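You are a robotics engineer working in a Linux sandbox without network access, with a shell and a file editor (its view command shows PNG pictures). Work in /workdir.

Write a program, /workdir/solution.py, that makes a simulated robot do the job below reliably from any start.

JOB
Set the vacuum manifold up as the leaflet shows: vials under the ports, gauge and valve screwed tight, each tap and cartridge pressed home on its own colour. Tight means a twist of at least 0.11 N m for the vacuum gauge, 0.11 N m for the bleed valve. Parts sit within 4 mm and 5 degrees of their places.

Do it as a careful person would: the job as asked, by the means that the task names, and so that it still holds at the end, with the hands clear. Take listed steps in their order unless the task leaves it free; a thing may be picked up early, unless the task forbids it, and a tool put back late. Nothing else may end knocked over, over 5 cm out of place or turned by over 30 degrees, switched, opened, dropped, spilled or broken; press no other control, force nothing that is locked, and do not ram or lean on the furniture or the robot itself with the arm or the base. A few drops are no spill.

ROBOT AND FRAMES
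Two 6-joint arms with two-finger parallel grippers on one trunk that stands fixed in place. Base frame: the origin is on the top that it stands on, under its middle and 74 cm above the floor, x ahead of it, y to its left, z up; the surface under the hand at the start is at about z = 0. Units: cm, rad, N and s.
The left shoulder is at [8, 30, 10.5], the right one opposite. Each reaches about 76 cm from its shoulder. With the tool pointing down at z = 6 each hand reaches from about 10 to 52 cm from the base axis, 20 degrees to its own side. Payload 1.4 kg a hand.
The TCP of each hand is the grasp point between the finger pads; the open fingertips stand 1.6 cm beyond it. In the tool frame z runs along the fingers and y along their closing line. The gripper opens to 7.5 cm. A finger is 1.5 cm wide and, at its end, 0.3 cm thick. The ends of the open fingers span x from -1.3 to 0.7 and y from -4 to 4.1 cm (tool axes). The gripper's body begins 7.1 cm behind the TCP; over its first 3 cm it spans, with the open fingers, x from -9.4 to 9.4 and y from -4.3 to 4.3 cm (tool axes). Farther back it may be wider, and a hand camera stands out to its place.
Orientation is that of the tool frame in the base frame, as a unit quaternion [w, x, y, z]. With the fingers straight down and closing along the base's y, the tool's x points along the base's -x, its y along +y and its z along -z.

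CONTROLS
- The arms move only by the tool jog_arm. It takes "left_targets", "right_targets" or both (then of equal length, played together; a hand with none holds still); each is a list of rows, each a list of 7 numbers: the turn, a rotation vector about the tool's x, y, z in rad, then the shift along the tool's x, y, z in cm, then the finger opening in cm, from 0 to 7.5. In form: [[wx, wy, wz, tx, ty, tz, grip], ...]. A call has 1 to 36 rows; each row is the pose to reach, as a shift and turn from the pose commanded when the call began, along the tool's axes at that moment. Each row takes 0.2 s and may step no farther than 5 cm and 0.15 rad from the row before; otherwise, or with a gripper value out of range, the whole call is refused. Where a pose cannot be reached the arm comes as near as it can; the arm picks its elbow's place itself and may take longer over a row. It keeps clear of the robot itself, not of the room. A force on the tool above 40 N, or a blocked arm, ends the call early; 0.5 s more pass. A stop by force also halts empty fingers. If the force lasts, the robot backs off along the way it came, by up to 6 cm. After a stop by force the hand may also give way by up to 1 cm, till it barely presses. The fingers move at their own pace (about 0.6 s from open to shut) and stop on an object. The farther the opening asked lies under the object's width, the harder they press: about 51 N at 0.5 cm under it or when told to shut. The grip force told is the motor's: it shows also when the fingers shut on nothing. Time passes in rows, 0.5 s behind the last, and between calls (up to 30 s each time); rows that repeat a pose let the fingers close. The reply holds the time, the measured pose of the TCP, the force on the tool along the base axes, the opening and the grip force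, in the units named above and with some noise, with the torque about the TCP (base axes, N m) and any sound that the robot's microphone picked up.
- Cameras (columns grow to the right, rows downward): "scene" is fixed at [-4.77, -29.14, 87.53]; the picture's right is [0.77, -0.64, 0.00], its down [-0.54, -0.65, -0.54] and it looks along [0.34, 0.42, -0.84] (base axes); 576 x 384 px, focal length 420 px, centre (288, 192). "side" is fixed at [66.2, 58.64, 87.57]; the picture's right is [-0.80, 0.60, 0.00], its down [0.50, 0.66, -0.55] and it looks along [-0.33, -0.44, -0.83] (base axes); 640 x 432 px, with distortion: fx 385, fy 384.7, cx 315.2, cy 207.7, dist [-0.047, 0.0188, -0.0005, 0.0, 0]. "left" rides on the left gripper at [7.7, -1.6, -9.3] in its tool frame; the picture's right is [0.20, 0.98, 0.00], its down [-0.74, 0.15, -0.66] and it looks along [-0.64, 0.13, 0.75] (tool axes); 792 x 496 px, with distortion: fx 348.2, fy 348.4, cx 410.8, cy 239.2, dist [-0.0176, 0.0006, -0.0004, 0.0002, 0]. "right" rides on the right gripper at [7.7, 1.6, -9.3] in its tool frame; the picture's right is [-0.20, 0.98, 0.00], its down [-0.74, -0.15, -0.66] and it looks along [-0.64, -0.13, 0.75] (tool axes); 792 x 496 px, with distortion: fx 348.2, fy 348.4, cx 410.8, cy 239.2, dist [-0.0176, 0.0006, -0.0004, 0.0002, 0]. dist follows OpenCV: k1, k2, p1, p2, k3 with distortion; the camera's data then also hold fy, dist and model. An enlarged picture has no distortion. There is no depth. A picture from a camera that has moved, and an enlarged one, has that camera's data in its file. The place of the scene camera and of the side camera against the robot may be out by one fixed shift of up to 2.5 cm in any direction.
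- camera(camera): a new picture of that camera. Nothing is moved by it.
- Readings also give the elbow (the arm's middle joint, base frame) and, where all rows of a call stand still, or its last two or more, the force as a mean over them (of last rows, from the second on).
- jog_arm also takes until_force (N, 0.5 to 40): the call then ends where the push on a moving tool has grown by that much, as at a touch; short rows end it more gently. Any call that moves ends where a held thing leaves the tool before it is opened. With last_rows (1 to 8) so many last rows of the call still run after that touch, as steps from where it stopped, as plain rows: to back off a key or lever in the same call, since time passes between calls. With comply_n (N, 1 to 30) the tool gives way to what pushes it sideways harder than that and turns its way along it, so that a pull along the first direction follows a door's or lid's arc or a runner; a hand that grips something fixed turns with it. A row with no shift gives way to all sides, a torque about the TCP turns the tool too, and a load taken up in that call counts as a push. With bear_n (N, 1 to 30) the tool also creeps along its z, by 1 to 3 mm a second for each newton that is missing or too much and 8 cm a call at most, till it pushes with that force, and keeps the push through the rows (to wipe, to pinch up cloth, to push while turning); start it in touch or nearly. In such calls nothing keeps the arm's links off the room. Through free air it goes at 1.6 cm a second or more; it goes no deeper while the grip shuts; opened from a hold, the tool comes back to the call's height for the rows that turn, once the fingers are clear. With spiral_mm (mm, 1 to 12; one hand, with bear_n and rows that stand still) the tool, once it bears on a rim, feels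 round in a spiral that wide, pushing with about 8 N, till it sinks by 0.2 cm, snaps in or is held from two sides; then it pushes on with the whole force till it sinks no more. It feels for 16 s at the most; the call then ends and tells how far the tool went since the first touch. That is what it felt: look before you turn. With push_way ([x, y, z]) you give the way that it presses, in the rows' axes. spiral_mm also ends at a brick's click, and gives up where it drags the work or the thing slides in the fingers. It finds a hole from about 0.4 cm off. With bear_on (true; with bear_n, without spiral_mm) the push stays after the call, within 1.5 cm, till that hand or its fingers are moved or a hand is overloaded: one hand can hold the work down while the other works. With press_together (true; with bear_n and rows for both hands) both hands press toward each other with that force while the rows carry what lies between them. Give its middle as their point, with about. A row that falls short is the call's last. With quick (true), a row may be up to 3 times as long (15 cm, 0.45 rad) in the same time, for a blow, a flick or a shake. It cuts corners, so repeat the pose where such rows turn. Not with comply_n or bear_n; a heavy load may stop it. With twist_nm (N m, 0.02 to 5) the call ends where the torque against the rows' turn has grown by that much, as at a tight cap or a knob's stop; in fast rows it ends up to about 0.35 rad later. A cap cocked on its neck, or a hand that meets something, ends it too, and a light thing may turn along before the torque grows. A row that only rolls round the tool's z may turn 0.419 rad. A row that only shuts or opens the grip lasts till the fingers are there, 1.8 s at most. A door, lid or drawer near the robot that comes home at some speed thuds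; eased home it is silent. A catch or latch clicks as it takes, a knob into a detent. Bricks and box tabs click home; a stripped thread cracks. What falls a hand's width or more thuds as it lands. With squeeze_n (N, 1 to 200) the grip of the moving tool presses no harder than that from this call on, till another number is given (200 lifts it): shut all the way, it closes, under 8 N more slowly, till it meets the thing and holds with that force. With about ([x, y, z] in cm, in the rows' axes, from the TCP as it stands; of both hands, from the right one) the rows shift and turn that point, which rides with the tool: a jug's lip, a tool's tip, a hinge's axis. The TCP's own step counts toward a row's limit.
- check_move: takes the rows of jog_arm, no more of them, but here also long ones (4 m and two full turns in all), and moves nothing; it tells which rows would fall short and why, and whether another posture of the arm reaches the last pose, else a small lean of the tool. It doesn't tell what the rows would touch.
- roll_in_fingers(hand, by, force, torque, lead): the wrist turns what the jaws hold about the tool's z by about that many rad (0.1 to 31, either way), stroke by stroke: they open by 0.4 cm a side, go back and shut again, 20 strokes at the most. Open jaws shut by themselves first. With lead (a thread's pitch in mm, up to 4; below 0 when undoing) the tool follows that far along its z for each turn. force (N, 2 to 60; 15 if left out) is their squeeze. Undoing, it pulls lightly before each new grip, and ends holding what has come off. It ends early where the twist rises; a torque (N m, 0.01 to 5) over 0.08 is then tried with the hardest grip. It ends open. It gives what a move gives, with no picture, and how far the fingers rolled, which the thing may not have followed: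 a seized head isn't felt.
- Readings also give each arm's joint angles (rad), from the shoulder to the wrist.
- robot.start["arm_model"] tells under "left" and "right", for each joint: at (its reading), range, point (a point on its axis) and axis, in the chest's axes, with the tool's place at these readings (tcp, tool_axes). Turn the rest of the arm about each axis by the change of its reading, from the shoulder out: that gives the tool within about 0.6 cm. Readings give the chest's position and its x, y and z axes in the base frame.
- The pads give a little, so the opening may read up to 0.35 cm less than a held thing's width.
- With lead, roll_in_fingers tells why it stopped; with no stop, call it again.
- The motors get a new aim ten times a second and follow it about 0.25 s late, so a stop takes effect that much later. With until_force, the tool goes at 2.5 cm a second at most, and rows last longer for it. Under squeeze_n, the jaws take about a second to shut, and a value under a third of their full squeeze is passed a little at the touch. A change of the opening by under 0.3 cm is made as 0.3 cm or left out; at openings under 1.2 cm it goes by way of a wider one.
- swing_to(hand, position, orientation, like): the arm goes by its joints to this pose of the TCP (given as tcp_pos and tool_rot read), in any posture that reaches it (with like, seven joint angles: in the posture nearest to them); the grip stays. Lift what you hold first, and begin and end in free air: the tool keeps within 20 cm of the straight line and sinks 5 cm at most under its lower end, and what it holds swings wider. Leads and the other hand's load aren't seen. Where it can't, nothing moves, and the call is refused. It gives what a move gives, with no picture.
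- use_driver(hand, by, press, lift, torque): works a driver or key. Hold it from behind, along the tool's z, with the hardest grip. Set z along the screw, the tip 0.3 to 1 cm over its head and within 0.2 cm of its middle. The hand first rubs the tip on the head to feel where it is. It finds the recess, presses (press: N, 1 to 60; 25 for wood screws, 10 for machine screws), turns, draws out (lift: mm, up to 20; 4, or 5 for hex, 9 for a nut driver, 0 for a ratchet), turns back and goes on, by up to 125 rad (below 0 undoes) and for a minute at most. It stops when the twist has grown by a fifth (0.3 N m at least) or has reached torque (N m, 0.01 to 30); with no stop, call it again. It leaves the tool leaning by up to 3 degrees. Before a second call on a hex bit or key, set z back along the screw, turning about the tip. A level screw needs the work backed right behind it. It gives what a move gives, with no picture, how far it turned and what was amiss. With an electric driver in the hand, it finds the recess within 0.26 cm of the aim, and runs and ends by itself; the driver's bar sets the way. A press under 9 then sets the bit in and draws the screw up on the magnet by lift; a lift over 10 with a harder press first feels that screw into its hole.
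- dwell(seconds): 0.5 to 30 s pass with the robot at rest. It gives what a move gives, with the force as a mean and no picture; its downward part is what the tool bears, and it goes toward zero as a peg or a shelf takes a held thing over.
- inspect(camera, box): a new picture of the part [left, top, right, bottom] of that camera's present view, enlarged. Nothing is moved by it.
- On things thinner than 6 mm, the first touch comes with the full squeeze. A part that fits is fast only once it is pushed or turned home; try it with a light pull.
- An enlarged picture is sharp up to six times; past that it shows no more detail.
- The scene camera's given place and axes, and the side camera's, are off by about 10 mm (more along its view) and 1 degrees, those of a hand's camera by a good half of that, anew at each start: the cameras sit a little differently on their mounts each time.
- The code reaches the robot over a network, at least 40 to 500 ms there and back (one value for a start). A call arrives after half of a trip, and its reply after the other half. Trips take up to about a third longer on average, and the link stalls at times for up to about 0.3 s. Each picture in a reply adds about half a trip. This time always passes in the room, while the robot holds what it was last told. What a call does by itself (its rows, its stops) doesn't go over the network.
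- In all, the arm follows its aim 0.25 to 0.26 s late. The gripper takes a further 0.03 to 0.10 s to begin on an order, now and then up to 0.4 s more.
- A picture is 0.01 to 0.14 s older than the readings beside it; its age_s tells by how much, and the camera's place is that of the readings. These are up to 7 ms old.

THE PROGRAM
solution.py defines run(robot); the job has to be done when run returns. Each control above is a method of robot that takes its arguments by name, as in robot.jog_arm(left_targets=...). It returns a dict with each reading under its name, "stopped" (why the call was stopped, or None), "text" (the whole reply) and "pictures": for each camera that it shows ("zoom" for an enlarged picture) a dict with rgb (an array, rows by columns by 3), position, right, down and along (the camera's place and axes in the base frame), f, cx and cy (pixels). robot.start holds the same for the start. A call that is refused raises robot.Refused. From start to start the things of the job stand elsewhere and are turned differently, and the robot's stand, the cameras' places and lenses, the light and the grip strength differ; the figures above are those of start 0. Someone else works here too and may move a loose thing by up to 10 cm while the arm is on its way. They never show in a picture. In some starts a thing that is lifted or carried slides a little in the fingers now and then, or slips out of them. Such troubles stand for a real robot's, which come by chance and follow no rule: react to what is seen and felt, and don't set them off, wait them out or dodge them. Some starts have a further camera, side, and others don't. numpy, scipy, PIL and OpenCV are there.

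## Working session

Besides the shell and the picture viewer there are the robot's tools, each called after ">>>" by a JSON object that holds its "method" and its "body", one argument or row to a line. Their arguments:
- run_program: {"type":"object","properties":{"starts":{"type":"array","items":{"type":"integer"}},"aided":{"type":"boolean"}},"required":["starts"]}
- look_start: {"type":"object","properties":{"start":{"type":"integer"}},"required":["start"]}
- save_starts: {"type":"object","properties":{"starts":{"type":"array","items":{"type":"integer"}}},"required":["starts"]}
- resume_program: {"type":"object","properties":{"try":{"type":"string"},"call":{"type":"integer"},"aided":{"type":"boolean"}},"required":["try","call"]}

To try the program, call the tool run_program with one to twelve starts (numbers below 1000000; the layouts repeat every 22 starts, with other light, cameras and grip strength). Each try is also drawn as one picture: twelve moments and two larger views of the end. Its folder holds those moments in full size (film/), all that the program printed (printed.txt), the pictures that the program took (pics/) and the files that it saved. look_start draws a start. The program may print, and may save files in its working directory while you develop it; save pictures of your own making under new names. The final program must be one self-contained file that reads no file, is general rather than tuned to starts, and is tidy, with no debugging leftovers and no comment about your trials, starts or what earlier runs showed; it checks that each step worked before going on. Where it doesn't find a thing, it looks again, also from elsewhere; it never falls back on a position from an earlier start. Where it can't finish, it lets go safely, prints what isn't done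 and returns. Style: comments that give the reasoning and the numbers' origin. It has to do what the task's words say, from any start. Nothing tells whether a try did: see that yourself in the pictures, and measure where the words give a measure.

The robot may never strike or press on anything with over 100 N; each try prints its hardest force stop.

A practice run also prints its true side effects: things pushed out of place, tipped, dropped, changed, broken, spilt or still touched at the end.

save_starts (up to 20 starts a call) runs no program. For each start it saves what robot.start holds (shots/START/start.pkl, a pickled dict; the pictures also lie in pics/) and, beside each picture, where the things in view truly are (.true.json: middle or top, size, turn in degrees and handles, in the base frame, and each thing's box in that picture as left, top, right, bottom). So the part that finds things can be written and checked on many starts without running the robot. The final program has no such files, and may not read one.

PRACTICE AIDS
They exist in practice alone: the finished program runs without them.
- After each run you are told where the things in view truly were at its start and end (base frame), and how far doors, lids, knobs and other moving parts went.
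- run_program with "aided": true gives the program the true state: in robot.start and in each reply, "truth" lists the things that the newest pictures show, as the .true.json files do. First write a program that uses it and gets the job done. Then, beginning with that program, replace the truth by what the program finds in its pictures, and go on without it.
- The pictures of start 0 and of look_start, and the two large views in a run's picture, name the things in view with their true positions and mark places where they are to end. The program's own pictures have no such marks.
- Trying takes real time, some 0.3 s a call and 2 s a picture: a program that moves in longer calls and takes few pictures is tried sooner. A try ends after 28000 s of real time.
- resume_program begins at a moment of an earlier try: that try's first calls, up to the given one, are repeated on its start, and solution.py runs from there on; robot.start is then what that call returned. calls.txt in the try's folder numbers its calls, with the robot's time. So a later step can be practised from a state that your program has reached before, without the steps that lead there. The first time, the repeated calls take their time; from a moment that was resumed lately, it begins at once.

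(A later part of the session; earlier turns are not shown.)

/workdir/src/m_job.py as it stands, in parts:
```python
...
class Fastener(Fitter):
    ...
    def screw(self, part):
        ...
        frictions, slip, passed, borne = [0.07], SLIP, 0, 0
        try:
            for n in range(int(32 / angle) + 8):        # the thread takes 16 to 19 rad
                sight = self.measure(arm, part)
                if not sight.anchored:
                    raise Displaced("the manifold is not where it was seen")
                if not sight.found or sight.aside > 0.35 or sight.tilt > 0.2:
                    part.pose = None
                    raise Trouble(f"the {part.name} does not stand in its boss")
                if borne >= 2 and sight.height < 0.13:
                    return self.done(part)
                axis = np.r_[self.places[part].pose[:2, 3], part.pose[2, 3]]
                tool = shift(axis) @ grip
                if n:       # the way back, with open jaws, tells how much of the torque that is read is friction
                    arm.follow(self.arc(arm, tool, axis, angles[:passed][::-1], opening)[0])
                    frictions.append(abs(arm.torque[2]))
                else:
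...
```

>>> {"method": "run_program", "body": {
  "starts": [44,46,47,48,49,50,51,52,53,54,55]
}}

```text
start 44: the program ran to its end; ended at 1347 s after 848 calls; force stops 0; side effects: none; picture: runs/015_start44/film.png
truly, at the start (base frame, cm): manifold tank middle [22.6, 18.2, 5.0], turned -78.0 degrees; manifold tube rack middle [54.7, 51.1, 4.4], turned 161.0 degrees; manifold cover middle [24.9, 43.5, 3.1], turned -174.0 degrees; collection vial middle [35.9, -21.9, 3.8], turned 60.0 degrees; collection vial middle [20.4, 0.2, 3.8], turned 103.0 degrees; collection vial middle [39.9, -25.4, 3.8], turned 139.0 degrees; collection vial middle [17.1, -7.3, 3.8], turned -107.0 degrees; collection vial middle [62.6, -11.8, 3.8], turned -118.0 degrees; red manifold tap middle [32.1, -20.0, 0.5], turned -14.0 degrees; red cartridge middle [37.7, 15.6, 0.9], turned 11.0 degrees; yellow manifold tap middle [53.3, 30.1, 0.5], turned -54.0 degrees; yellow cartridge middle [34.2, -2.7, 0.9], turned -105.0 degrees; green manifold tap middle [43.4, -13.4, 0.5], turned 52.0 degrees; green cartridge middle [53.7, -9.7, 0.9], turned -133.0 degrees; blue manifold tap middle [45.4, -12.4, 0.5], turned 24.0 degrees; blue cartridge middle [10.4, -1.2, 0.9], turned -31.0 degrees
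truly, at the end (base frame, cm): manifold tank middle [26.2, 19.2, 5.0], turned -79.0 degrees; manifold tube rack middle [25.9, 20.3, 5.1], turned -79.0 degrees; manifold cover middle [26.0, 20.4, 11.1], turned -79.0 degrees; collection vial middle [35.9, -21.9, 3.8], turned 60.0 degrees; collection vial middle [20.4, 0.2, 3.8], turned 103.0 degrees; collection vial middle [39.9, -25.4, 3.8], turned 139.0 degrees; collection vial middle [17.1, -7.3, 3.8], turned -107.0 degrees; collection vial middle [62.6, -11.8, 3.8], turned -118.0 degrees; red manifold tap middle [22.0, 27.7, 13.2], turned -130.0 degrees; red cartridge middle [37.7, 15.6, 0.9], turned 11.0 degrees; yellow manifold tap middle [23.3, 23.8, 13.2], turned 98.0 degrees; yellow cartridge middle [34.2, -2.7, 0.9], turned -105.0 degrees; green manifold tap middle [24.0, 20.1, 13.3], turned 112.0 degrees; green cartridge middle [11.7, 55.4, 0.9], turned 132.0 degrees; blue manifold tap middle [45.4, -12.4, 0.5], turned 26.0 degrees; blue cartridge middle [10.4, -1.2, 0.9], turned -31.0 degrees
Not done: red cartridge, yellow cartridge, green cartridge

start 46: the program ran to its end; ended at 1389 s after 705 calls; force stops 0; side effects: none; picture: runs/015_start46/film.png
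truly, at the start (base frame, cm): manifold tank middle [19.9, -5.7, 5.0], turned 179.0 degrees; manifold tube rack middle [45.4, 17.2, 4.4], turned -80.0 degrees; manifold cover middle [24.1, 13.9, 3.1], turned 145.0 degrees; collection vial middle [39.2, -6.5, 3.8], turned 50.0 degrees; collection vial middle [31.4, -56.2, 3.8], turned 179.0 degrees; collection vial middle [61.1, -43.2, 3.8], turned 104.0 degrees; collection vial middle [40.8, -48.9, 3.8], turned 151.0 degrees; collection vial middle [24.2, -37.7, 3.8], turned -95.0 degrees; red manifold tap middle [52.2, -40.4, 0.8], turned -74.0 degrees; red cartridge middle [17.8, -28.4, 0.9], turned 139.0 degrees; yellow manifold tap middle [32.7, -18.5, 0.5], turned -122.0 degrees; yellow cartridge middle [34.9, -40.7, 0.9], turned -113.0 degrees; green manifold tap middle [36.8, -9.2, 0.5], turned 92.0 degrees; green cartridge middle [19.9, -32.3, 0.9], turned 41.0 degrees; blue manifold tap middle [16.2, -41.7, 0.5], turned 57.0 degrees; blue cartridge middle [34.2, -26.5, 0.9], turned -78.0 degrees
truly, at the end (base frame, cm): manifold tank middle [20.0, -5.9, 5.0], turned 179.0 degrees; manifold tube rack middle [21.4, -5.9, 5.1], turned 178.0 degrees; manifold cover middle [21.4, -5.8, 11.1], turned 179.0 degrees; collection vial middle [39.2, -6.5, 3.8], turned 50.0 degrees; collection vial middle [31.4, -56.2, 3.8], turned 179.0 degrees; collection vial middle [61.1, -43.2, 3.8], turned 104.0 degrees; collection vial middle [40.8, -48.9, 3.8], turned 151.0 degrees; collection vial middle [24.2, -37.7, 3.8], turned -95.0 degrees; red manifold tap middle [28.7, -3.6, 13.2], turned -73.0 degrees; red cartridge middle [28.7, 15.1, 0.9], turned 33.0 degrees; yellow manifold tap middle [25.5, -3.6, 13.2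], turned 66.0 degrees; yellow cartridge middle [34.9, -40.7, 0.9], turned -113.0 degrees; green manifold tap middle [21.6, -3.7, 13.2], turned 32.0 degrees; green cartridge middle [19.9, -32.3, 0.9], turned 42.0 degrees; blue manifold tap middle [16.2, -41.7, 0.5], turned 57.0 degrees; blue cartridge middle [34.2, -26.5, 0.9], turned -78.0 degrees
Not done: red cartridge, yellow cartridge, green cartridge

start 47: the program ran to its end; ended at 1348 s after 666 calls; force stops 0; side effects: none; picture: runs/015_start47/film.png
truly, at the start (base frame, cm): manifold tank middle [22.2, -13.1, 5.0], turned -14.0 degrees; manifold tube rack middle [51.5, 14.1, 4.4], turned -154.0 degrees; manifold cover middle [20.8, 13.0, 3.1], turned -110.0 degrees; collection vial middle [43.8, -10.0, 3.8], turned -64.0 degrees; collection vial middle [38.8, -21.1, 3.8], turned 179.0 degrees; collection vial middle [40.0, -32.1, 3.8], turned 167.0 degrees; collection vial middle [48.5, -38.6, 4.2], turned -111.0 degrees; collection vial middle [45.6, -65.9, 3.8], turned -70.0 degrees; red manifold tap middle [25.8, -45.3, 0.5], turned -26.0 degrees; red cartridge middle [53.6, -56.9, 0.9], turned -99.0 degrees; yellow manifold tap middle [34.0, -35.8, 0.5], turned 116.0 degrees; yellow cartridge middle [13.7, -42.1, 0.9], turned -169.0 degrees; green manifold tap middle [21.5, -65.5, 0.5], turned 12.0 degrees; green cartridge middle [44.7, -50.3, 0.9], turned 71.0 degrees; blue manifold tap middle [18.7, -59.1, 0.5], turned -156.0 degrees; blue cartridge middle [35.4, -65.4, 0.9], turned 132.0 degrees
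truly, at the end (base frame, cm): manifold tank middle [22.3, -13.1, 5.0], turned -14.0 degrees; manifold tube rack middle [21.1, -12.9, 5.1], turned -14.0 degrees; manifold cover middle [21.2, -12.7, 11.1], turned -14.0 degrees; collection vial middle [43.8, -10.0, 3.8], turned -64.0 degrees; collection vial middle [38.8, -21.1, 3.8], turned 179.0 degrees; collection vial middle [40.0, -32.1, 3.8], turned 167.0 degrees; collection vial middle [48.5, -38.6, 4.2], turned -111.0 degrees; collection vial middle [45.6, -65.9, 3.8], turned -70.0 degrees; red manifold tap middle [13.2, -12.8, 13.2], turned -167.0 degrees; red cartridge middle [15.5, 8.0, 0.9], turned -66.0 degrees; yellow manifold tap middle [17.2, -14.3, 13.2], turned 35.0 degrees; yellow cartridge middle [17.0, -14.1, 17.9], turned -88.0 degrees; green manifold tap middle [20.3, -14.9, 13.2], turned -114.0 degrees; green cartridge middle [21.5, 12.2, 0.9], turned 13.0 degrees; blue manifold tap middle [18.7, -59.1, 0.5], turned -156.0 degrees; blue cartridge middle [35.4, -65.4, 0.9], turned 132.0 degrees
Not done: red cartridge, green cartridge

start 48: the program ran to its end; ended at 1284 s after 775 calls; force stops 0; side effects: none; picture: runs/015_start48/film.png
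truly, at the start (base frame, cm): manifold tank middle [31.0, 18.7, 5.0], turned -90.0 degrees; manifold tube rack middle [46.4, 55.4, 4.4], turned -85.0 degrees; manifold cover middle [23.0, 53.0, 3.1], turned 29.0 degrees; collection vial middle [13.3, 9.2, 3.8], turned -49.0 degrees; collection vial middle [54.4, 6.1, 3.8], turned 44.0 degrees; collection vial middle [20.9, -10.8, 3.8], turned -143.0 degrees; collection vial middle [41.5, 11.0, 3.8], turned 47.0 degrees; collection vial middle [17.4, -6.9, 3.8], turned -87.0 degrees; red manifold tap middle [56.1, -18.0, 0.5], turned -17.0 degrees; red cartridge middle [36.2, 0.8, 0.9], turned -85.0 degrees; yellow manifold tap middle [42.7, 23.8, 0.5], turned 1.0 degrees; yellow cartridge middle [34.7, -24.9, 0.9], turned 124.0 degrees; green manifold tap middle [8.7, -15.7, 0.5], turned 162.0 degrees; green cartridge middle [53.5, 17.3, 0.9], turned -12.0 degrees; blue manifold tap middle [21.2, 20.0, 0.5], turned 95.0 degrees; blue cartridge middle [26.3, -10.2, 0.9], turned -93.0 degrees
truly, at the end (base frame, cm): manifold tank middle [31.1, 18.7, 5.0], turned -90.0 degrees; manifold tube rack middle [31.0, 19.9, 5.1], turned -90.0 degrees; manifold cover middle [31.3, 19.8, 11.1], turned -90.0 degrees; collection vial middle [13.3, 9.2, 3.8], turned -49.0 degrees; collection vial middle [54.4, 6.1, 3.8], turned 44.0 degrees; collection vial middle [20.9, -10.8, 3.8], turned -143.0 degrees; collection vial middle [41.5, 11.0, 3.8], turned 47.0 degrees; collection vial middle [17.4, -6.9, 3.8], turned -87.0 degrees; red manifold tap middle [28.8, 27.7, 13.2], turned -165.0 degrees; red cartridge middle [36.2, 0.8, 0.9], turned -85.0 degrees; yellow manifold tap middle [28.9, 24.0, 13.2], turned 178.0 degrees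; yellow cartridge middle [24.9, 53.3, 0.9], turned 87.0 degrees; green manifold tap middle [28.7, 20.1, 13.2], turned -154.0 degrees; green cartridge middle [16.4, 10.1, 0.9], turned 63.0 degrees; blue manifold tap middle [21.2, 20.0, 0.5], turned 95.0 degrees; blue cartridge middle [26.3, -10.2, 0.9], turned -93.0 degrees
Not done: red cartridge, yellow cartridge

start 49: the program ran to its end; ended at 1333 s after 869 calls; force stops 0; side effects: none; picture: runs/015_start49/film.png
truly, at the start (base frame, cm): manifold tank middle [24.1, 10.4, 5.0], turned 34.0 degrees; manifold tube rack middle [52.8, 46.7, 4.4], turned 65.0 degrees; manifold cover middle [27.9, 39.8, 3.1], turned -13.0 degrees; collection vial middle [25.5, -17.3, 3.8], turned -123.0 degrees; collection vial middle [44.8, -20.0, 2.7], turned -109.0 degrees; collection vial middle [62.6, -22.4, 3.8], turned 123.0 degrees; collection vial middle [32.5, -32.9, 3.8], turned 62.0 degrees; collection vial middle [15.3, -11.4, 3.8], turned -86.0 degrees; red manifold tap middle [34.8, -15.7, 0.5], turned -154.0 degrees; red cartridge middle [50.2, 10.3, 0.9], turned 70.0 degrees; yellow manifold tap middle [45.0, -24.8, 0.7], turned 121.0 degrees; yellow cartridge middle [40.7, -2.5, 0.9], turned 131.0 degrees; green manifold tap middle [36.6, -35.5, 0.5], turned -145.0 degrees; green cartridge middle [53.9, -24.0, 0.9], turned 83.0 degrees; blue manifold tap middle [20.3, -15.6, 0.5], turned 154.0 degrees; blue cartridge middle [47.8, -33.1, 0.9], turned 129.0 degrees
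truly, at the end (base frame, cm): manifold tank middle [23.8, 10.7, 5.0], turned 33.0 degrees; manifold tube rack middle [23.0, 9.9, 5.1], turned 33.0 degrees; manifold cover middle [22.7, 10.2, 11.1], turned 33.0 degrees; collection vial middle [25.5, -17.3, 3.8], turned -123.0 degrees; collection vial middle [44.8, -20.0, 2.7], turned -109.0 degrees; collection vial middle [62.6, -22.4, 3.8], turned 123.0 degrees; collection vial middle [32.5, -32.9, 3.8], turned 62.0 degrees; collection vial middle [15.3, -11.4, 3.8], turned -86.0 degrees; red manifold tap middle [17.8, 4.3, 13.2], turned 147.0 degrees; red cartridge middle [20.5, -44.9, 0.8], turned -65.0 degrees; yellow manifold tap middle [20.5, 5.9, 13.2], turned -57.0 degrees; yellow cartridge middle [20.8, -46.8, 1.6], turned -28.0 degrees; green manifold tap middle [23.6, 8.0, 13.2], turned -68.0 degrees; green cartridge middle [22.4, -24.2, 0.9], turned 73.0 degrees; blue manifold tap middle [20.3, -15.6, 0.5], turned 154.0 degrees; blue cartridge middle [47.8, -33.1, 0.9], turned 129.0 degrees
Not done: red cartridge, yellow cartridge, green cartridge

start 50: the program ran to its end; ended at 1326 s after 760 calls; force stops 0; side effects: none; picture: runs/015_start50/film.png
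truly, at the start (base frame, cm): manifold tank middle [24.3, -18.4, 5.0], turned 0.0 degrees; manifold tube rack middle [38.8, 23.4, 4.4], turned -168.0 degrees; manifold cover middle [15.6, 7.8, 3.1], turned 94.0 degrees; collection vial middle [31.3, -7.2, 3.8], turned 161.0 degrees; collection vial middle [56.3, -53.0, 3.8], turned -8.0 degrees; collection vial middle [52.8, -35.7, 3.8], turned 43.0 degrees; collection vial middle [33.7, -33.2, 3.8], turned -125.0 degrees; collection vial middle [51.3, -13.5, 3.8], turned 34.0 degrees; red manifold tap middle [61.5, -38.3, 0.5], turned -34.0 degrees; red cartridge middle [47.3, -23.3, 0.9], turned -35.0 degrees; yellow manifold tap middle [14.3, -34.9, 0.5], turned 41.0 degrees; yellow cartridge middle [44.8, -37.8, 0.9], turned 82.0 degrees; green manifold tap middle [35.8, -44.7, 0.5], turned -59.0 degrees; green cartridge middle [46.5, -54.8, 0.9], turned 98.0 degrees; blue manifold tap middle [20.4, -30.3, 0.5], turned 34.0 degrees; blue cartridge middle [38.1, -55.6, 0.9], turned -51.0 degrees
truly, at the end (base frame, cm): manifold tank middle [24.3, -18.4, 5.0], turned 1.0 degrees; manifold tube rack middle [22.9, -18.4, 5.1], turned 1.0 degrees; manifold cover middle [22.9, -18.5, 11.1], turned 1.0 degrees; collection vial middle [31.3, -7.2, 3.8], turned 161.0 degrees; collection vial middle [56.3, -53.0, 3.8], turned -8.0 degrees; collection vial middle [52.8, -35.7, 3.8], turned 43.0 degrees; collection vial middle [33.7, -33.2, 3.8], turned -125.0 degrees; collection vial middle [51.3, -13.5, 3.8], turned 34.0 degrees; red manifold tap middle [15.5, -21.3, 13.2], turned 39.0 degrees; red cartridge middle [47.3, -23.3, 0.9], turned -35.0 degrees; yellow manifold tap middle [19.2, -20.6, 13.2], turned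 166.0 degrees; yellow cartridge middle [44.8, -37.8, 0.9], turned 82.0 degrees; green manifold tap middle [22.7, -20.7, 13.2], turned -132.0 degrees; green cartridge middle [27.8, 7.5, 0.9], turned -46.0 degrees; blue manifold tap middle [20.4, -30.3, 0.5], turned 34.0 degrees; blue cartridge middle [38.1, -55.6, 0.9], turned -51.0 degrees
Not done: red cartridge, yellow cartridge, green cartridge

start 51: the program ran to its end; ended at 1382 s after 752 calls; force stops 0; side effects: none; picture: runs/015_start51/film.png
truly, at the start (base frame, cm): manifold tank middle [27.3, 13.8, 5.0], turned 157.0 degrees; manifold tube rack middle [45.3, 33.9, 4.4], turned -162.0 degrees; manifold cover middle [18.8, 42.6, 3.1], turned -96.0 degrees; collection vial middle [35.4, -18.6, 3.8], turned -40.0 degrees; collection vial middle [58.8, -17.6, 3.8], turned 160.0 degrees; collection vial middle [31.1, -34.9, 3.8], turned 30.0 degrees; collection vial middle [51.0, -32.3, 3.8], turned -128.0 degrees; collection vial middle [14.4, -20.7, 3.8], turned -29.0 degrees; red manifold tap middle [44.5, -24.6, 0.5], turned -58.0 degrees; red cartridge middle [52.0, 15.7, 0.9], turned -102.0 degrees; yellow manifold tap middle [38.8, -33.8, 0.5], turned -30.0 degrees; yellow cartridge middle [33.7, -25.7, 0.9], turned -87.0 degrees; green manifold tap middle [44.0, -0.1, 0.5], turned 115.0 degrees; green cartridge middle [20.9, -4.9, 0.9], turned -82.0 degrees; blue manifold tap middle [49.4, 11.0, 0.5], turned 4.0 degrees; blue cartridge middle [34.5, -10.9, 0.9], turned -83.0 degrees
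truly, at the end (base frame, cm): manifold tank middle [27.8, 13.6, 5.0], turned 157.0 degrees; manifold tube rack middle [28.9, 13.2, 5.1], turned 157.0 degrees; manifold cover middle [29.0, 12.9, 11.1], turned 157.0 degrees; collection vial middle [35.4, -18.6, 3.8], turned -40.0 degrees; collection vial middle [58.8, -17.6, 3.8], turned 160.0 degrees; collection vial middle [31.1, -34.9, 3.8], turned 30.0 degrees; collection vial middle [51.0, -32.3, 3.8], turned -128.0 degrees; collection vial middle [14.4, -20.7, 3.8], turned -29.0 degrees; red manifold tap middle [37.2, 11.9, 13.2], turned 53.0 degrees; red cartridge middle [41.8, 33.0, 0.9], turned -125.0 degrees; yellow manifold tap middle [33.2, 13.5, 13.2], turned -73.0 degrees; yellow cartridge middle [33.7, -25.7, 0.9], turned -87.0 degrees; green manifold tap middle [30.3, 15.2, 13.2], turned 113.0 degrees; green cartridge middle [30.0, 15.1, 17.9], turned -147.0 degrees; blue manifold tap middle [49.4, 11.0, 0.5], turned 4.0 degrees; blue cartridge middle [34.5, -10.9, 0.9], turned -83.0 degrees
Not done: red cartridge, yellow cartridge

start 52: the program ran to its end; ended at 1353 s after 846 calls; force stops 0; side effects: none; picture: runs/015_start52/film.png
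truly, at the start (base frame, cm): manifold tank middle [31.0, 18.7, 5.0], turned -90.0 degrees; manifold tube rack middle [42.0, 46.4, 4.4], turned 82.0 degrees; manifold cover middle [22.0, 50.0, 3.1], turned -54.0 degrees; collection vial middle [20.1, -17.5, 3.8], turned -166.0 degrees; collection vial middle [39.8, 27.9, 3.8], turned -26.0 degrees; collection vial middle [39.4, -30.7, 3.8], turned -153.0 degrees; collection vial middle [43.2, -8.3, 3.8], turned 57.0 degrees; collection vial middle [57.7, -21.5, 3.8], turned -137.0 degrees; red manifold tap middle [21.7, -10.2, 0.5], turned 30.0 degrees; red cartridge middle [47.6, 31.8, 0.9], turned 168.0 degrees; yellow manifold tap middle [26.4, 0.9, 0.5], turned 65.0 degrees; yellow cartridge middle [55.8, -8.1, 0.9], turned 70.0 degrees; green manifold tap middle [52.4, 10.1, 0.5], turned -66.0 degrees; green cartridge middle [45.9, -24.6, 0.9], turned -63.0 degrees; blue manifold tap middle [45.8, 9.4, 0.5], turned 50.0 degrees; blue cartridge middle [34.9, -10.0, 0.9], turned 65.0 degrees
truly, at the end (base frame, cm): manifold tank middle [31.2, 18.5, 5.0], turned -90.0 degrees; manifold tube rack middle [31.2, 19.8, 5.1], turned -90.0 degrees; manifold cover middle [31.3, 19.7, 11.1], turned -90.0 degrees; collection vial middle [20.1, -17.5, 3.8], turned -166.0 degrees; collection vial middle [39.8, 27.9, 3.8], turned -26.0 degrees; collection vial middle [39.4, -30.7, 3.8], turned -153.0 degrees; collection vial middle [43.2, -8.3, 3.8], turned 57.0 degrees; collection vial middle [57.7, -21.5, 3.8], turned -137.0 degrees; red cartridge middle [47.6, 31.8, 0.9], turned 168.0 degrees; yellow manifold tap middle [28.7, 23.8, 13.2], turned -153.0 degrees; green cartridge middle [19.0, 47.6, 0.9], turned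 123.0 degrees; blue manifold tap middle [45.8, 9.4, 0.5], turned 50.0 degrees; blue cartridge middle [34.9, -10.0, 0.9], turned 65.0 degrees; purple cartridge middle [35.0, -15.6, 0.9], turned 164.0 degrees; vacuum gauge middle [41.2, 16.8, 1.7], turned 110.0 degrees; bleed valve middle [21.4, 31.8, 1.2], turned 157.0 degrees
Not done: red cartridge, yellow cartridge, green cartridge

start 53: the program ran to its end; ended at 458 s after 163 calls; force stops 0; side effects: none; picture: runs/015_start53/film.png
truly, at the start (base frame, cm): manifold tank middle [31.0, 13.7, 5.0], turned -90.0 degrees; manifold tube rack middle [51.4, 54.1, 4.4], turned -63.0 degrees; manifold cover middle [32.2, 44.5, 3.1], turned 87.0 degrees; collection vial middle [56.0, -13.9, 3.8], turned -152.0 degrees; collection vial middle [13.7, -9.7, 3.8], turned -61.0 degrees; collection vial middle [58.2, -19.1, 3.8], turned -151.0 degrees; collection vial middle [33.7, -31.6, 3.8], turned 107.0 degrees; collection vial middle [33.5, -8.6, 3.8], turned -29.0 degrees; red manifold tap middle [16.4, 15.3, 0.5], turned -14.0 degrees; red cartridge middle [20.7, -28.2, 0.9], turned -86.0 degrees; yellow manifold tap middle [33.7, -12.2, 0.5], turned -177.0 degrees; yellow cartridge middle [36.1, -4.0, 0.9], turned -82.0 degrees; green manifold tap middle [44.9, -6.7, 0.5], turned -63.0 degrees; green cartridge middle [21.3, -18.4, 0.9], turned -88.0 degrees; blue manifold tap middle [43.1, -26.1, 0.5], turned -137.0 degrees; blue cartridge middle [41.3, 16.7, 0.9], turned -116.0 degrees
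truly, at the end (base frame, cm): manifold tank middle [31.0, 13.7, 5.0], turned -90.0 degrees; manifold tube rack middle [60.6, 56.2, 4.4], turned -69.0 degrees; manifold cover middle [25.6, 51.3, 3.1], turned -37.0 degrees; collection vial middle [56.0, -13.9, 3.8], turned -152.0 degrees; collection vial middle [13.7, -9.7, 3.8], turned -61.0 degrees; collection vial middle [58.2, -19.1, 3.8], turned -151.0 degrees; collection vial middle [33.7, -31.6, 3.8], turned 107.0 degrees; collection vial middle [33.5, -8.6, 3.8], turned -29.0 degrees; red manifold tap middle [16.4, 15.3, 0.5], turned -14.0 degrees; red cartridge middle [20.7, -28.2, 0.9], turned -86.0 degrees; yellow manifold tap middle [33.7, -12.2, 0.5], turned -177.0 degrees; yellow cartridge middle [36.1, -4.0, 0.9], turned -82.0 degrees; green manifold tap middle [44.9, -6.7, 0.5], turned -63.0 degrees; green cartridge middle [21.3, -18.4, 0.9], turned -88.0 degrees; blue manifold tap middle [43.1, -26.1, 0.5], turned -137.0 degrees; blue cartridge middle [41.3, 16.7, 0.9], turned -116.0 degrees
Not done: rack, cover, red tap, yellow tap, green tap, red cartridge, yellow cartridge, green cartridge

start 54: the program ran to its end; ended at 1205 s after 559 calls; force stops 0; side effects: none; picture: runs/015_start54/film.png
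truly, at the start (base frame, cm): manifold tank middle [26.1, 15.4, 5.0], turned 3.0 degrees; manifold tube rack middle [59.7, 48.1, 4.4], turned -3.0 degrees; manifold cover middle [27.4, 52.8, 3.1], turned 143.0 degrees; collection vial middle [20.1, 33.9, 3.8], turned -149.0 degrees; collection vial middle [20.8, -18.8, 3.8], turned 107.0 degrees; collection vial middle [54.3, -11.1, 3.8], turned 174.0 degrees; collection vial middle [52.9, 5.7, 3.8], turned 174.0 degrees; collection vial middle [35.8, -21.3, 3.8], turned 177.0 degrees; red manifold tap middle [17.7, -7.0, 0.5], turned 60.0 degrees; red cartridge middle [36.9, 25.5, 0.9], turned 13.0 degrees; yellow manifold tap middle [46.5, 29.1, 0.5], turned -13.0 degrees; yellow cartridge middle [56.9, -25.4, 0.9], turned -116.0 degrees; green manifold tap middle [42.9, -11.8, 0.5], turned -177.0 degrees; green cartridge middle [26.5, -3.8, 0.9], turned -104.0 degrees; blue manifold tap middle [34.2, -1.3, 0.5], turned -138.0 degrees; blue cartridge middle [12.7, 2.8, 0.9], turned -138.0 degrees
truly, at the end (base frame, cm): manifold tank middle [26.1, 15.4, 5.0], turned 3.0 degrees; manifold tube rack middle [24.9, 15.2, 5.1], turned 3.0 degrees; manifold cover middle [24.6, 13.4, 12.2], turned 10.0 degrees; collection vial middle [20.1, 33.9, 3.8], turned -149.0 degrees; collection vial middle [20.8, -18.8, 3.8], turned 107.0 degrees; collection vial middle [54.3, -11.1, 3.8], turned 174.0 degrees; collection vial middle [52.9, 5.7, 3.8], turned 174.0 degrees; collection vial middle [35.8, -21.3, 3.8], turned 177.0 degrees; red manifold tap middle [17.4, 8.8, 13.4], turned -32.0 degrees; red cartridge middle [36.9, 25.5, 0.9], turned 13.0 degrees; yellow manifold tap middle [21.3, 11.4, 12.7], turned -46.0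 degrees; yellow cartridge middle [56.9, -25.4, 0.9], turned -116.0 degrees; green manifold tap middle [24.8, 10.4, 13.6], turned -59.0 degrees; green cartridge middle [22.0, -9.5, 0.9], turned 59.0 degrees; blue manifold tap middle [34.2, -1.3, 0.5], turned -138.0 degrees; blue cartridge middle [12.7, 2.8, 0.9], turned -138.0 degrees
Not done: yellow tap, red cartridge, yellow cartridge, green cartridge

start 55: the program ran to its end; ended at 1392 s after 753 calls; force stops 0; side effects: none; picture: runs/015_start55/film.png
truly, at the start (base frame, cm): manifold tank middle [20.5, 22.4, 5.0], turned 93.0 degrees; manifold tube rack middle [44.3, 49.1, 4.4], turned -90.0 degrees; manifold cover middle [14.5, 50.9, 3.1], turned 164.0 degrees; collection vial middle [34.9, -17.9, 3.8], turned -77.0 degrees; collection vial middle [39.3, 5.0, 3.8], turned -12.0 degrees; collection vial middle [63.0, -11.4, 3.8], turned -122.0 degrees; collection vial middle [33.6, -29.2, 3.8], turned 7.0 degrees; collection vial middle [52.4, 18.2, 3.8], turned -116.0 degrees; red manifold tap middle [43.8, -14.2, 0.5], turned -106.0 degrees; red cartridge middle [42.4, 21.5, 0.9], turned 74.0 degrees; yellow manifold tap middle [30.7, -23.4, 0.5], turned 179.0 degrees; yellow cartridge middle [26.2, -11.4, 0.9], turned 54.0 degrees; green manifold tap middle [59.0, -27.0, 0.5], turned -60.0 degrees; green cartridge middle [38.1, 13.6, 0.9], turned -6.0 degrees; blue manifold tap middle [43.5, 9.1, 0.5], turned 97.0 degrees; blue cartridge middle [43.0, -24.8, 0.9], turned -46.0 degrees
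truly, at the end (base frame, cm): manifold tank middle [24.7, 22.3, 5.0], turned 94.0 degrees; manifold tube rack middle [24.8, 21.0, 5.1], turned 93.0 degrees; manifold cover middle [24.9, 20.9, 11.1], turned 93.0 degrees; collection vial middle [34.9, -17.9, 3.8], turned -77.0 degrees; collection vial middle [39.3, 5.0, 3.8], turned -12.0 degrees; collection vial middle [63.0, -11.4, 3.8], turned -122.0 degrees; collection vial middle [33.6, -29.2, 3.8], turned 7.0 degrees; collection vial middle [52.4, 18.2, 3.8], turned -116.0 degrees; red manifold tap middle [27.4, 13.3, 13.2], turned -72.0 degrees; red cartridge middle [30.9, 48.7, 0.9], turned 99.0 degrees; yellow manifold tap middle [27.7, 16.9, 13.2], turned 27.0 degrees; yellow cartridge middle [26.2, -11.4, 0.9], turned 54.0 degrees; green manifold tap middle [27.0, 20.8, 13.2], turned -58.0 degrees; green cartridge middle [38.1, 13.6, 0.9], turned -6.0 degrees; blue manifold tap middle [43.5, 9.1, 0.5], turned 97.0 degrees; blue cartridge middle [43.0, -24.8, 0.9], turned -46.0 degrees
Not done: red cartridge, yellow cartridge, green cartridge
```

```bash
cd /workdir; cat dev/lg.sh; for n in 44 46 47 48 49 50 51 52 53 54 55; do echo "== $n"; grep -E "SET|TROUBLE" runs/015_start$n/log.txt | sed -E 's/\[([0-9]+) t([0-9]+) c[0-9]+ p[0-9]+\]/\1:\2/; s/TROUBLE the/!/; s/cartridge/cart/g; s/does not/dn/' | cut -c1-60 | tr '\n' ';' | cut -c1-900; echo; done
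```

```text
#!/bin/bash
# lg.sh RUN first last : compact log between two call numbers
python3 - "$@" <<'P'
import sys,re
run,a,b=sys.argv[1],int(sys.argv[2]),int(sys.argv[3]); n=0; full=len(sys.argv)>4
txt=open(f'/workdir/runs/{run}/log.txt').read().replace('\n        offset',' offset')
for l in txt.splitlines():
    m=re.match(r'\[(\d+) ',l)
    if m: n=int(m[1])
    if a<=n<=b and ' paint ' not in l:
        l=re.sub(r' c\d+ p\d+\]',']',l); l=re.sub(r' +',' ',l).replace('[ ','[').replace(' ]',']')
        if not full: l=re.sub(r' grip \[.*cam \[[^]]*\]| doubt.*|; the commanded pose.*','',l)
        print(l[:240 if full else 170])
P
== 44
147:368 SET rack;169:419 SET cover;198:466 SET yellow tap;227:523 SET red tap;292:628 SET green tap;373:745 ! green cart dn go in;431:812 ! green cart dn go in;511:921 ! green cart dn go in;580:985 ! green cart dn go in;658:1076 ! green cart dn go in;730:1183 ! green cart dn go in;775:1232 ! green cart dn go in;841:1324 ! green cart dn go in;

== 46
116:347 SET rack;140:397 SET cover;195:503 ! yellow tap dn sit in its place;283:624 ! green tap dn go in;296:663 ! left arm stopped: short by 1.2 cm and 0.017 rad;344:756 SET green tap;410:883 SET red tap;431:942 ! jaws have not shut on the yellow tap as they shoul;434:954 TROUBLE no grip on the yellow tap;467:1020 SET yellow tap;528:1119 ! red cart dn go in;569:1169 ! red cart dn go in;641:1286 ! red cart dn go in;698:1362 ! red cart dn go in;

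== 47
136:370 SET rack;161:420 SET cover;190:486 SET red tap;233:577 SET green tap;290:697 SET yellow tap;356:802 ! yellow cart dn go in;374:841 SET yellow cart;444:954 ! green cart dn go in;511:1067 ! green cart dn go in;559:1123 ! green cart dn go in;568:1153 ! green cart is not where it was seen;571:1161 ! right arm stopped: short by 1.0 cm and 0.017 rad;593:1202 ! jaws do not get round the red cart;642:1287 ! right arm cannot reach there;659:1317 ! right arm cannot reach there;

== 48
110:293 SET rack;136:340 SET cover;160:383 SET green tap;219:474 SET red tap;248:532 SET yellow tap;305:610 ! green cart dn go in;351:662 ! green cart dn go in;409:740 ! green cart dn go in;454:784 ! green cart dn go in;501:863 SET green cart;516:897 ! right arm stopped: short by 1.1 cm and 0.017 rad;519:900 ! right arm stopped: short by 1.3 cm and 0.035 rad;528:925 TROUBLE no free way for the left arm;528:925 TROUBLE no free way for the left arm;528:925 TROUBLE no free way for the left arm;528:925 TROUBLE no free way for the left arm;528:925 TROUBLE no free way for the left arm;528:925 TROUBLE no free way for the left arm;590:1040 ! yellow cart dn go in;641:1107 ! yellow cart dn go in;709:1197 ! yellow cart dn go in;768:1261 ! yellow cart dn go in;

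== 49
128:353 SET rack;156:400 SET cover;184:458 SET red tap;213:518 SET green tap;243:568 SET yellow tap;312:650 ! red cart dn go in;357:693 ! red cart dn go in;364:710 ! right arm stopped: stopped in row 7 (right hand): ;377:737 ! jaws have not shut on the red cart as they should;379:740 ! red cart is not where it was seen;445:824 ! yellow cart dn go in;491:868 ! yellow cart dn go in;559:963 ! yellow cart dn go in;612:1014 ! yellow cart dn go in;616:1025 ! right arm stopped: short by 0.0 cm and 0.052 rad;695:1132 ! green cart dn go in;749:1185 ! green cart dn go in;814:1262 ! green cart dn go in;862:1308 ! green cart dn go in;

== 50
144:367 SET rack;170:424 SET cover;201:490 SET green tap;229:545 SET yellow tap;283:647 SET red tap;368:778 ! green cart dn go in;422:852 ! green cart dn go in;497:958 ! green cart dn go in;552:1038 ! green cart dn go in;634:1159 ! green cart dn go in;674:1198 ! left arm cannot reach there;754:1306 ! green cart dn go in;

== 51
107:304 SET rack;131:354 SET cover;158:410 SET yellow tap;204:494 SET green tap;285:636 ! red tap dn sit in its place;289:654 ! red tap is not where it was seen;327:731 SET red tap;399:839 ! green cart dn go in;454:917 ! green cart dn go in;519:1019 ! green cart dn go in;577:1102 ! green cart dn go in;615:1169 SET green cart;685:1281 ! red cart dn go in;744:1354 ! red cart dn go in;

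== 52
102:291 ! jaws do not get round the rack;140:355 SET rack;176:418 SET cover;208:480 SET green tap;239:542 SET red tap;348:692 ! yellow tap dn go in;383:740 ! yellow tap dn sit in its place;399:760 SET yellow tap;480:860 ! green cart dn go in;530:924 ! green cart dn go in;594:1017 ! green cart dn go in;643:1082 ! green cart dn go in;708:1173 ! green cart dn go in;765:1239 ! green cart dn go in;838:1328 ! green cart dn go in;

== 53
75:204 ! rack is not where it was seen;84:231 TROUBLE no grip on the rack;98:289 TROUBLE no grip on the rack;107:310 TROUBLE no grip on the rack;117:336 TROUBLE no grip on the rack;126:360 TROUBLE no grip on the rack;135:380 TROUBLE no grip on the rack;144:408 TROUBLE no grip on the rack;

== 54
102:258 SET rack;131:308 SET cover;161:369 SET red tap;207:455 ! left arm stopped: short by 0.0 cm and 0.07 rad;254:546 SET green tap;275:587 ! manifold is not where it was seen;287:625 ! manifold is not where it was seen;295:656 ! manifold was not found;367:751 ! yellow tap dn go in;374:768 ! manifold is not where it was seen;402:840 ! manifold is not where it was seen;424:909 ! manifold was not found;430:922 ! manifold is not where it was seen;449:974 ! manifold was not found;507:1079 ! yellow tap dn sit in its place;524:1118 ! manifold is not where it was seen;545:1168 ! manifold was not found;551:1178 ! manifold is not where it was seen;

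== 55
133:374 SET rack;167:443 SET cover;233:565 ! yellow tap dn sit in its place;284:655 SET green tap;305:690 ! jaws do not get round the red tap;368:790 SET red tap;415:886 SET yellow tap;490:1001 ! red cart dn go in;553:1078 ! red cart dn go in;625:1195 ! red cart dn go in;674:1262 ! red cart dn go in;745:1366 ! red cart dn go in;
```

```bash
cd /workdir; ls; ls runs | tail -20; wc -l src/*.py
```

```text
dev
dump.py
dump2.py
old
pics
runs
shots
solution.py
src
start0
tools_montage.py
v
014_start35
014_start36
014_start37
014_start38
014_start39
014_start40
014_start41
014_start42
014_start43
015_start44
015_start46
015_start47
015_start48
015_start49
015_start50
015_start51
015_start52
015_start53
015_start54
015_start55
   198 src/a_geom.py
   338 src/b_vision.py
   204 src/c_shapes.py
   165 src/d_calib.py
   165 src/e_world.py
   218 src/f_arm.py
   260 src/g_plan.py
   157 src/h_eyes.py
   351 src/i_find.py
   289 src/j_survey.py
   222 src/k_hands.py
   257 src/l_fit.py
   551 src/m_job.py
  3375 total
```

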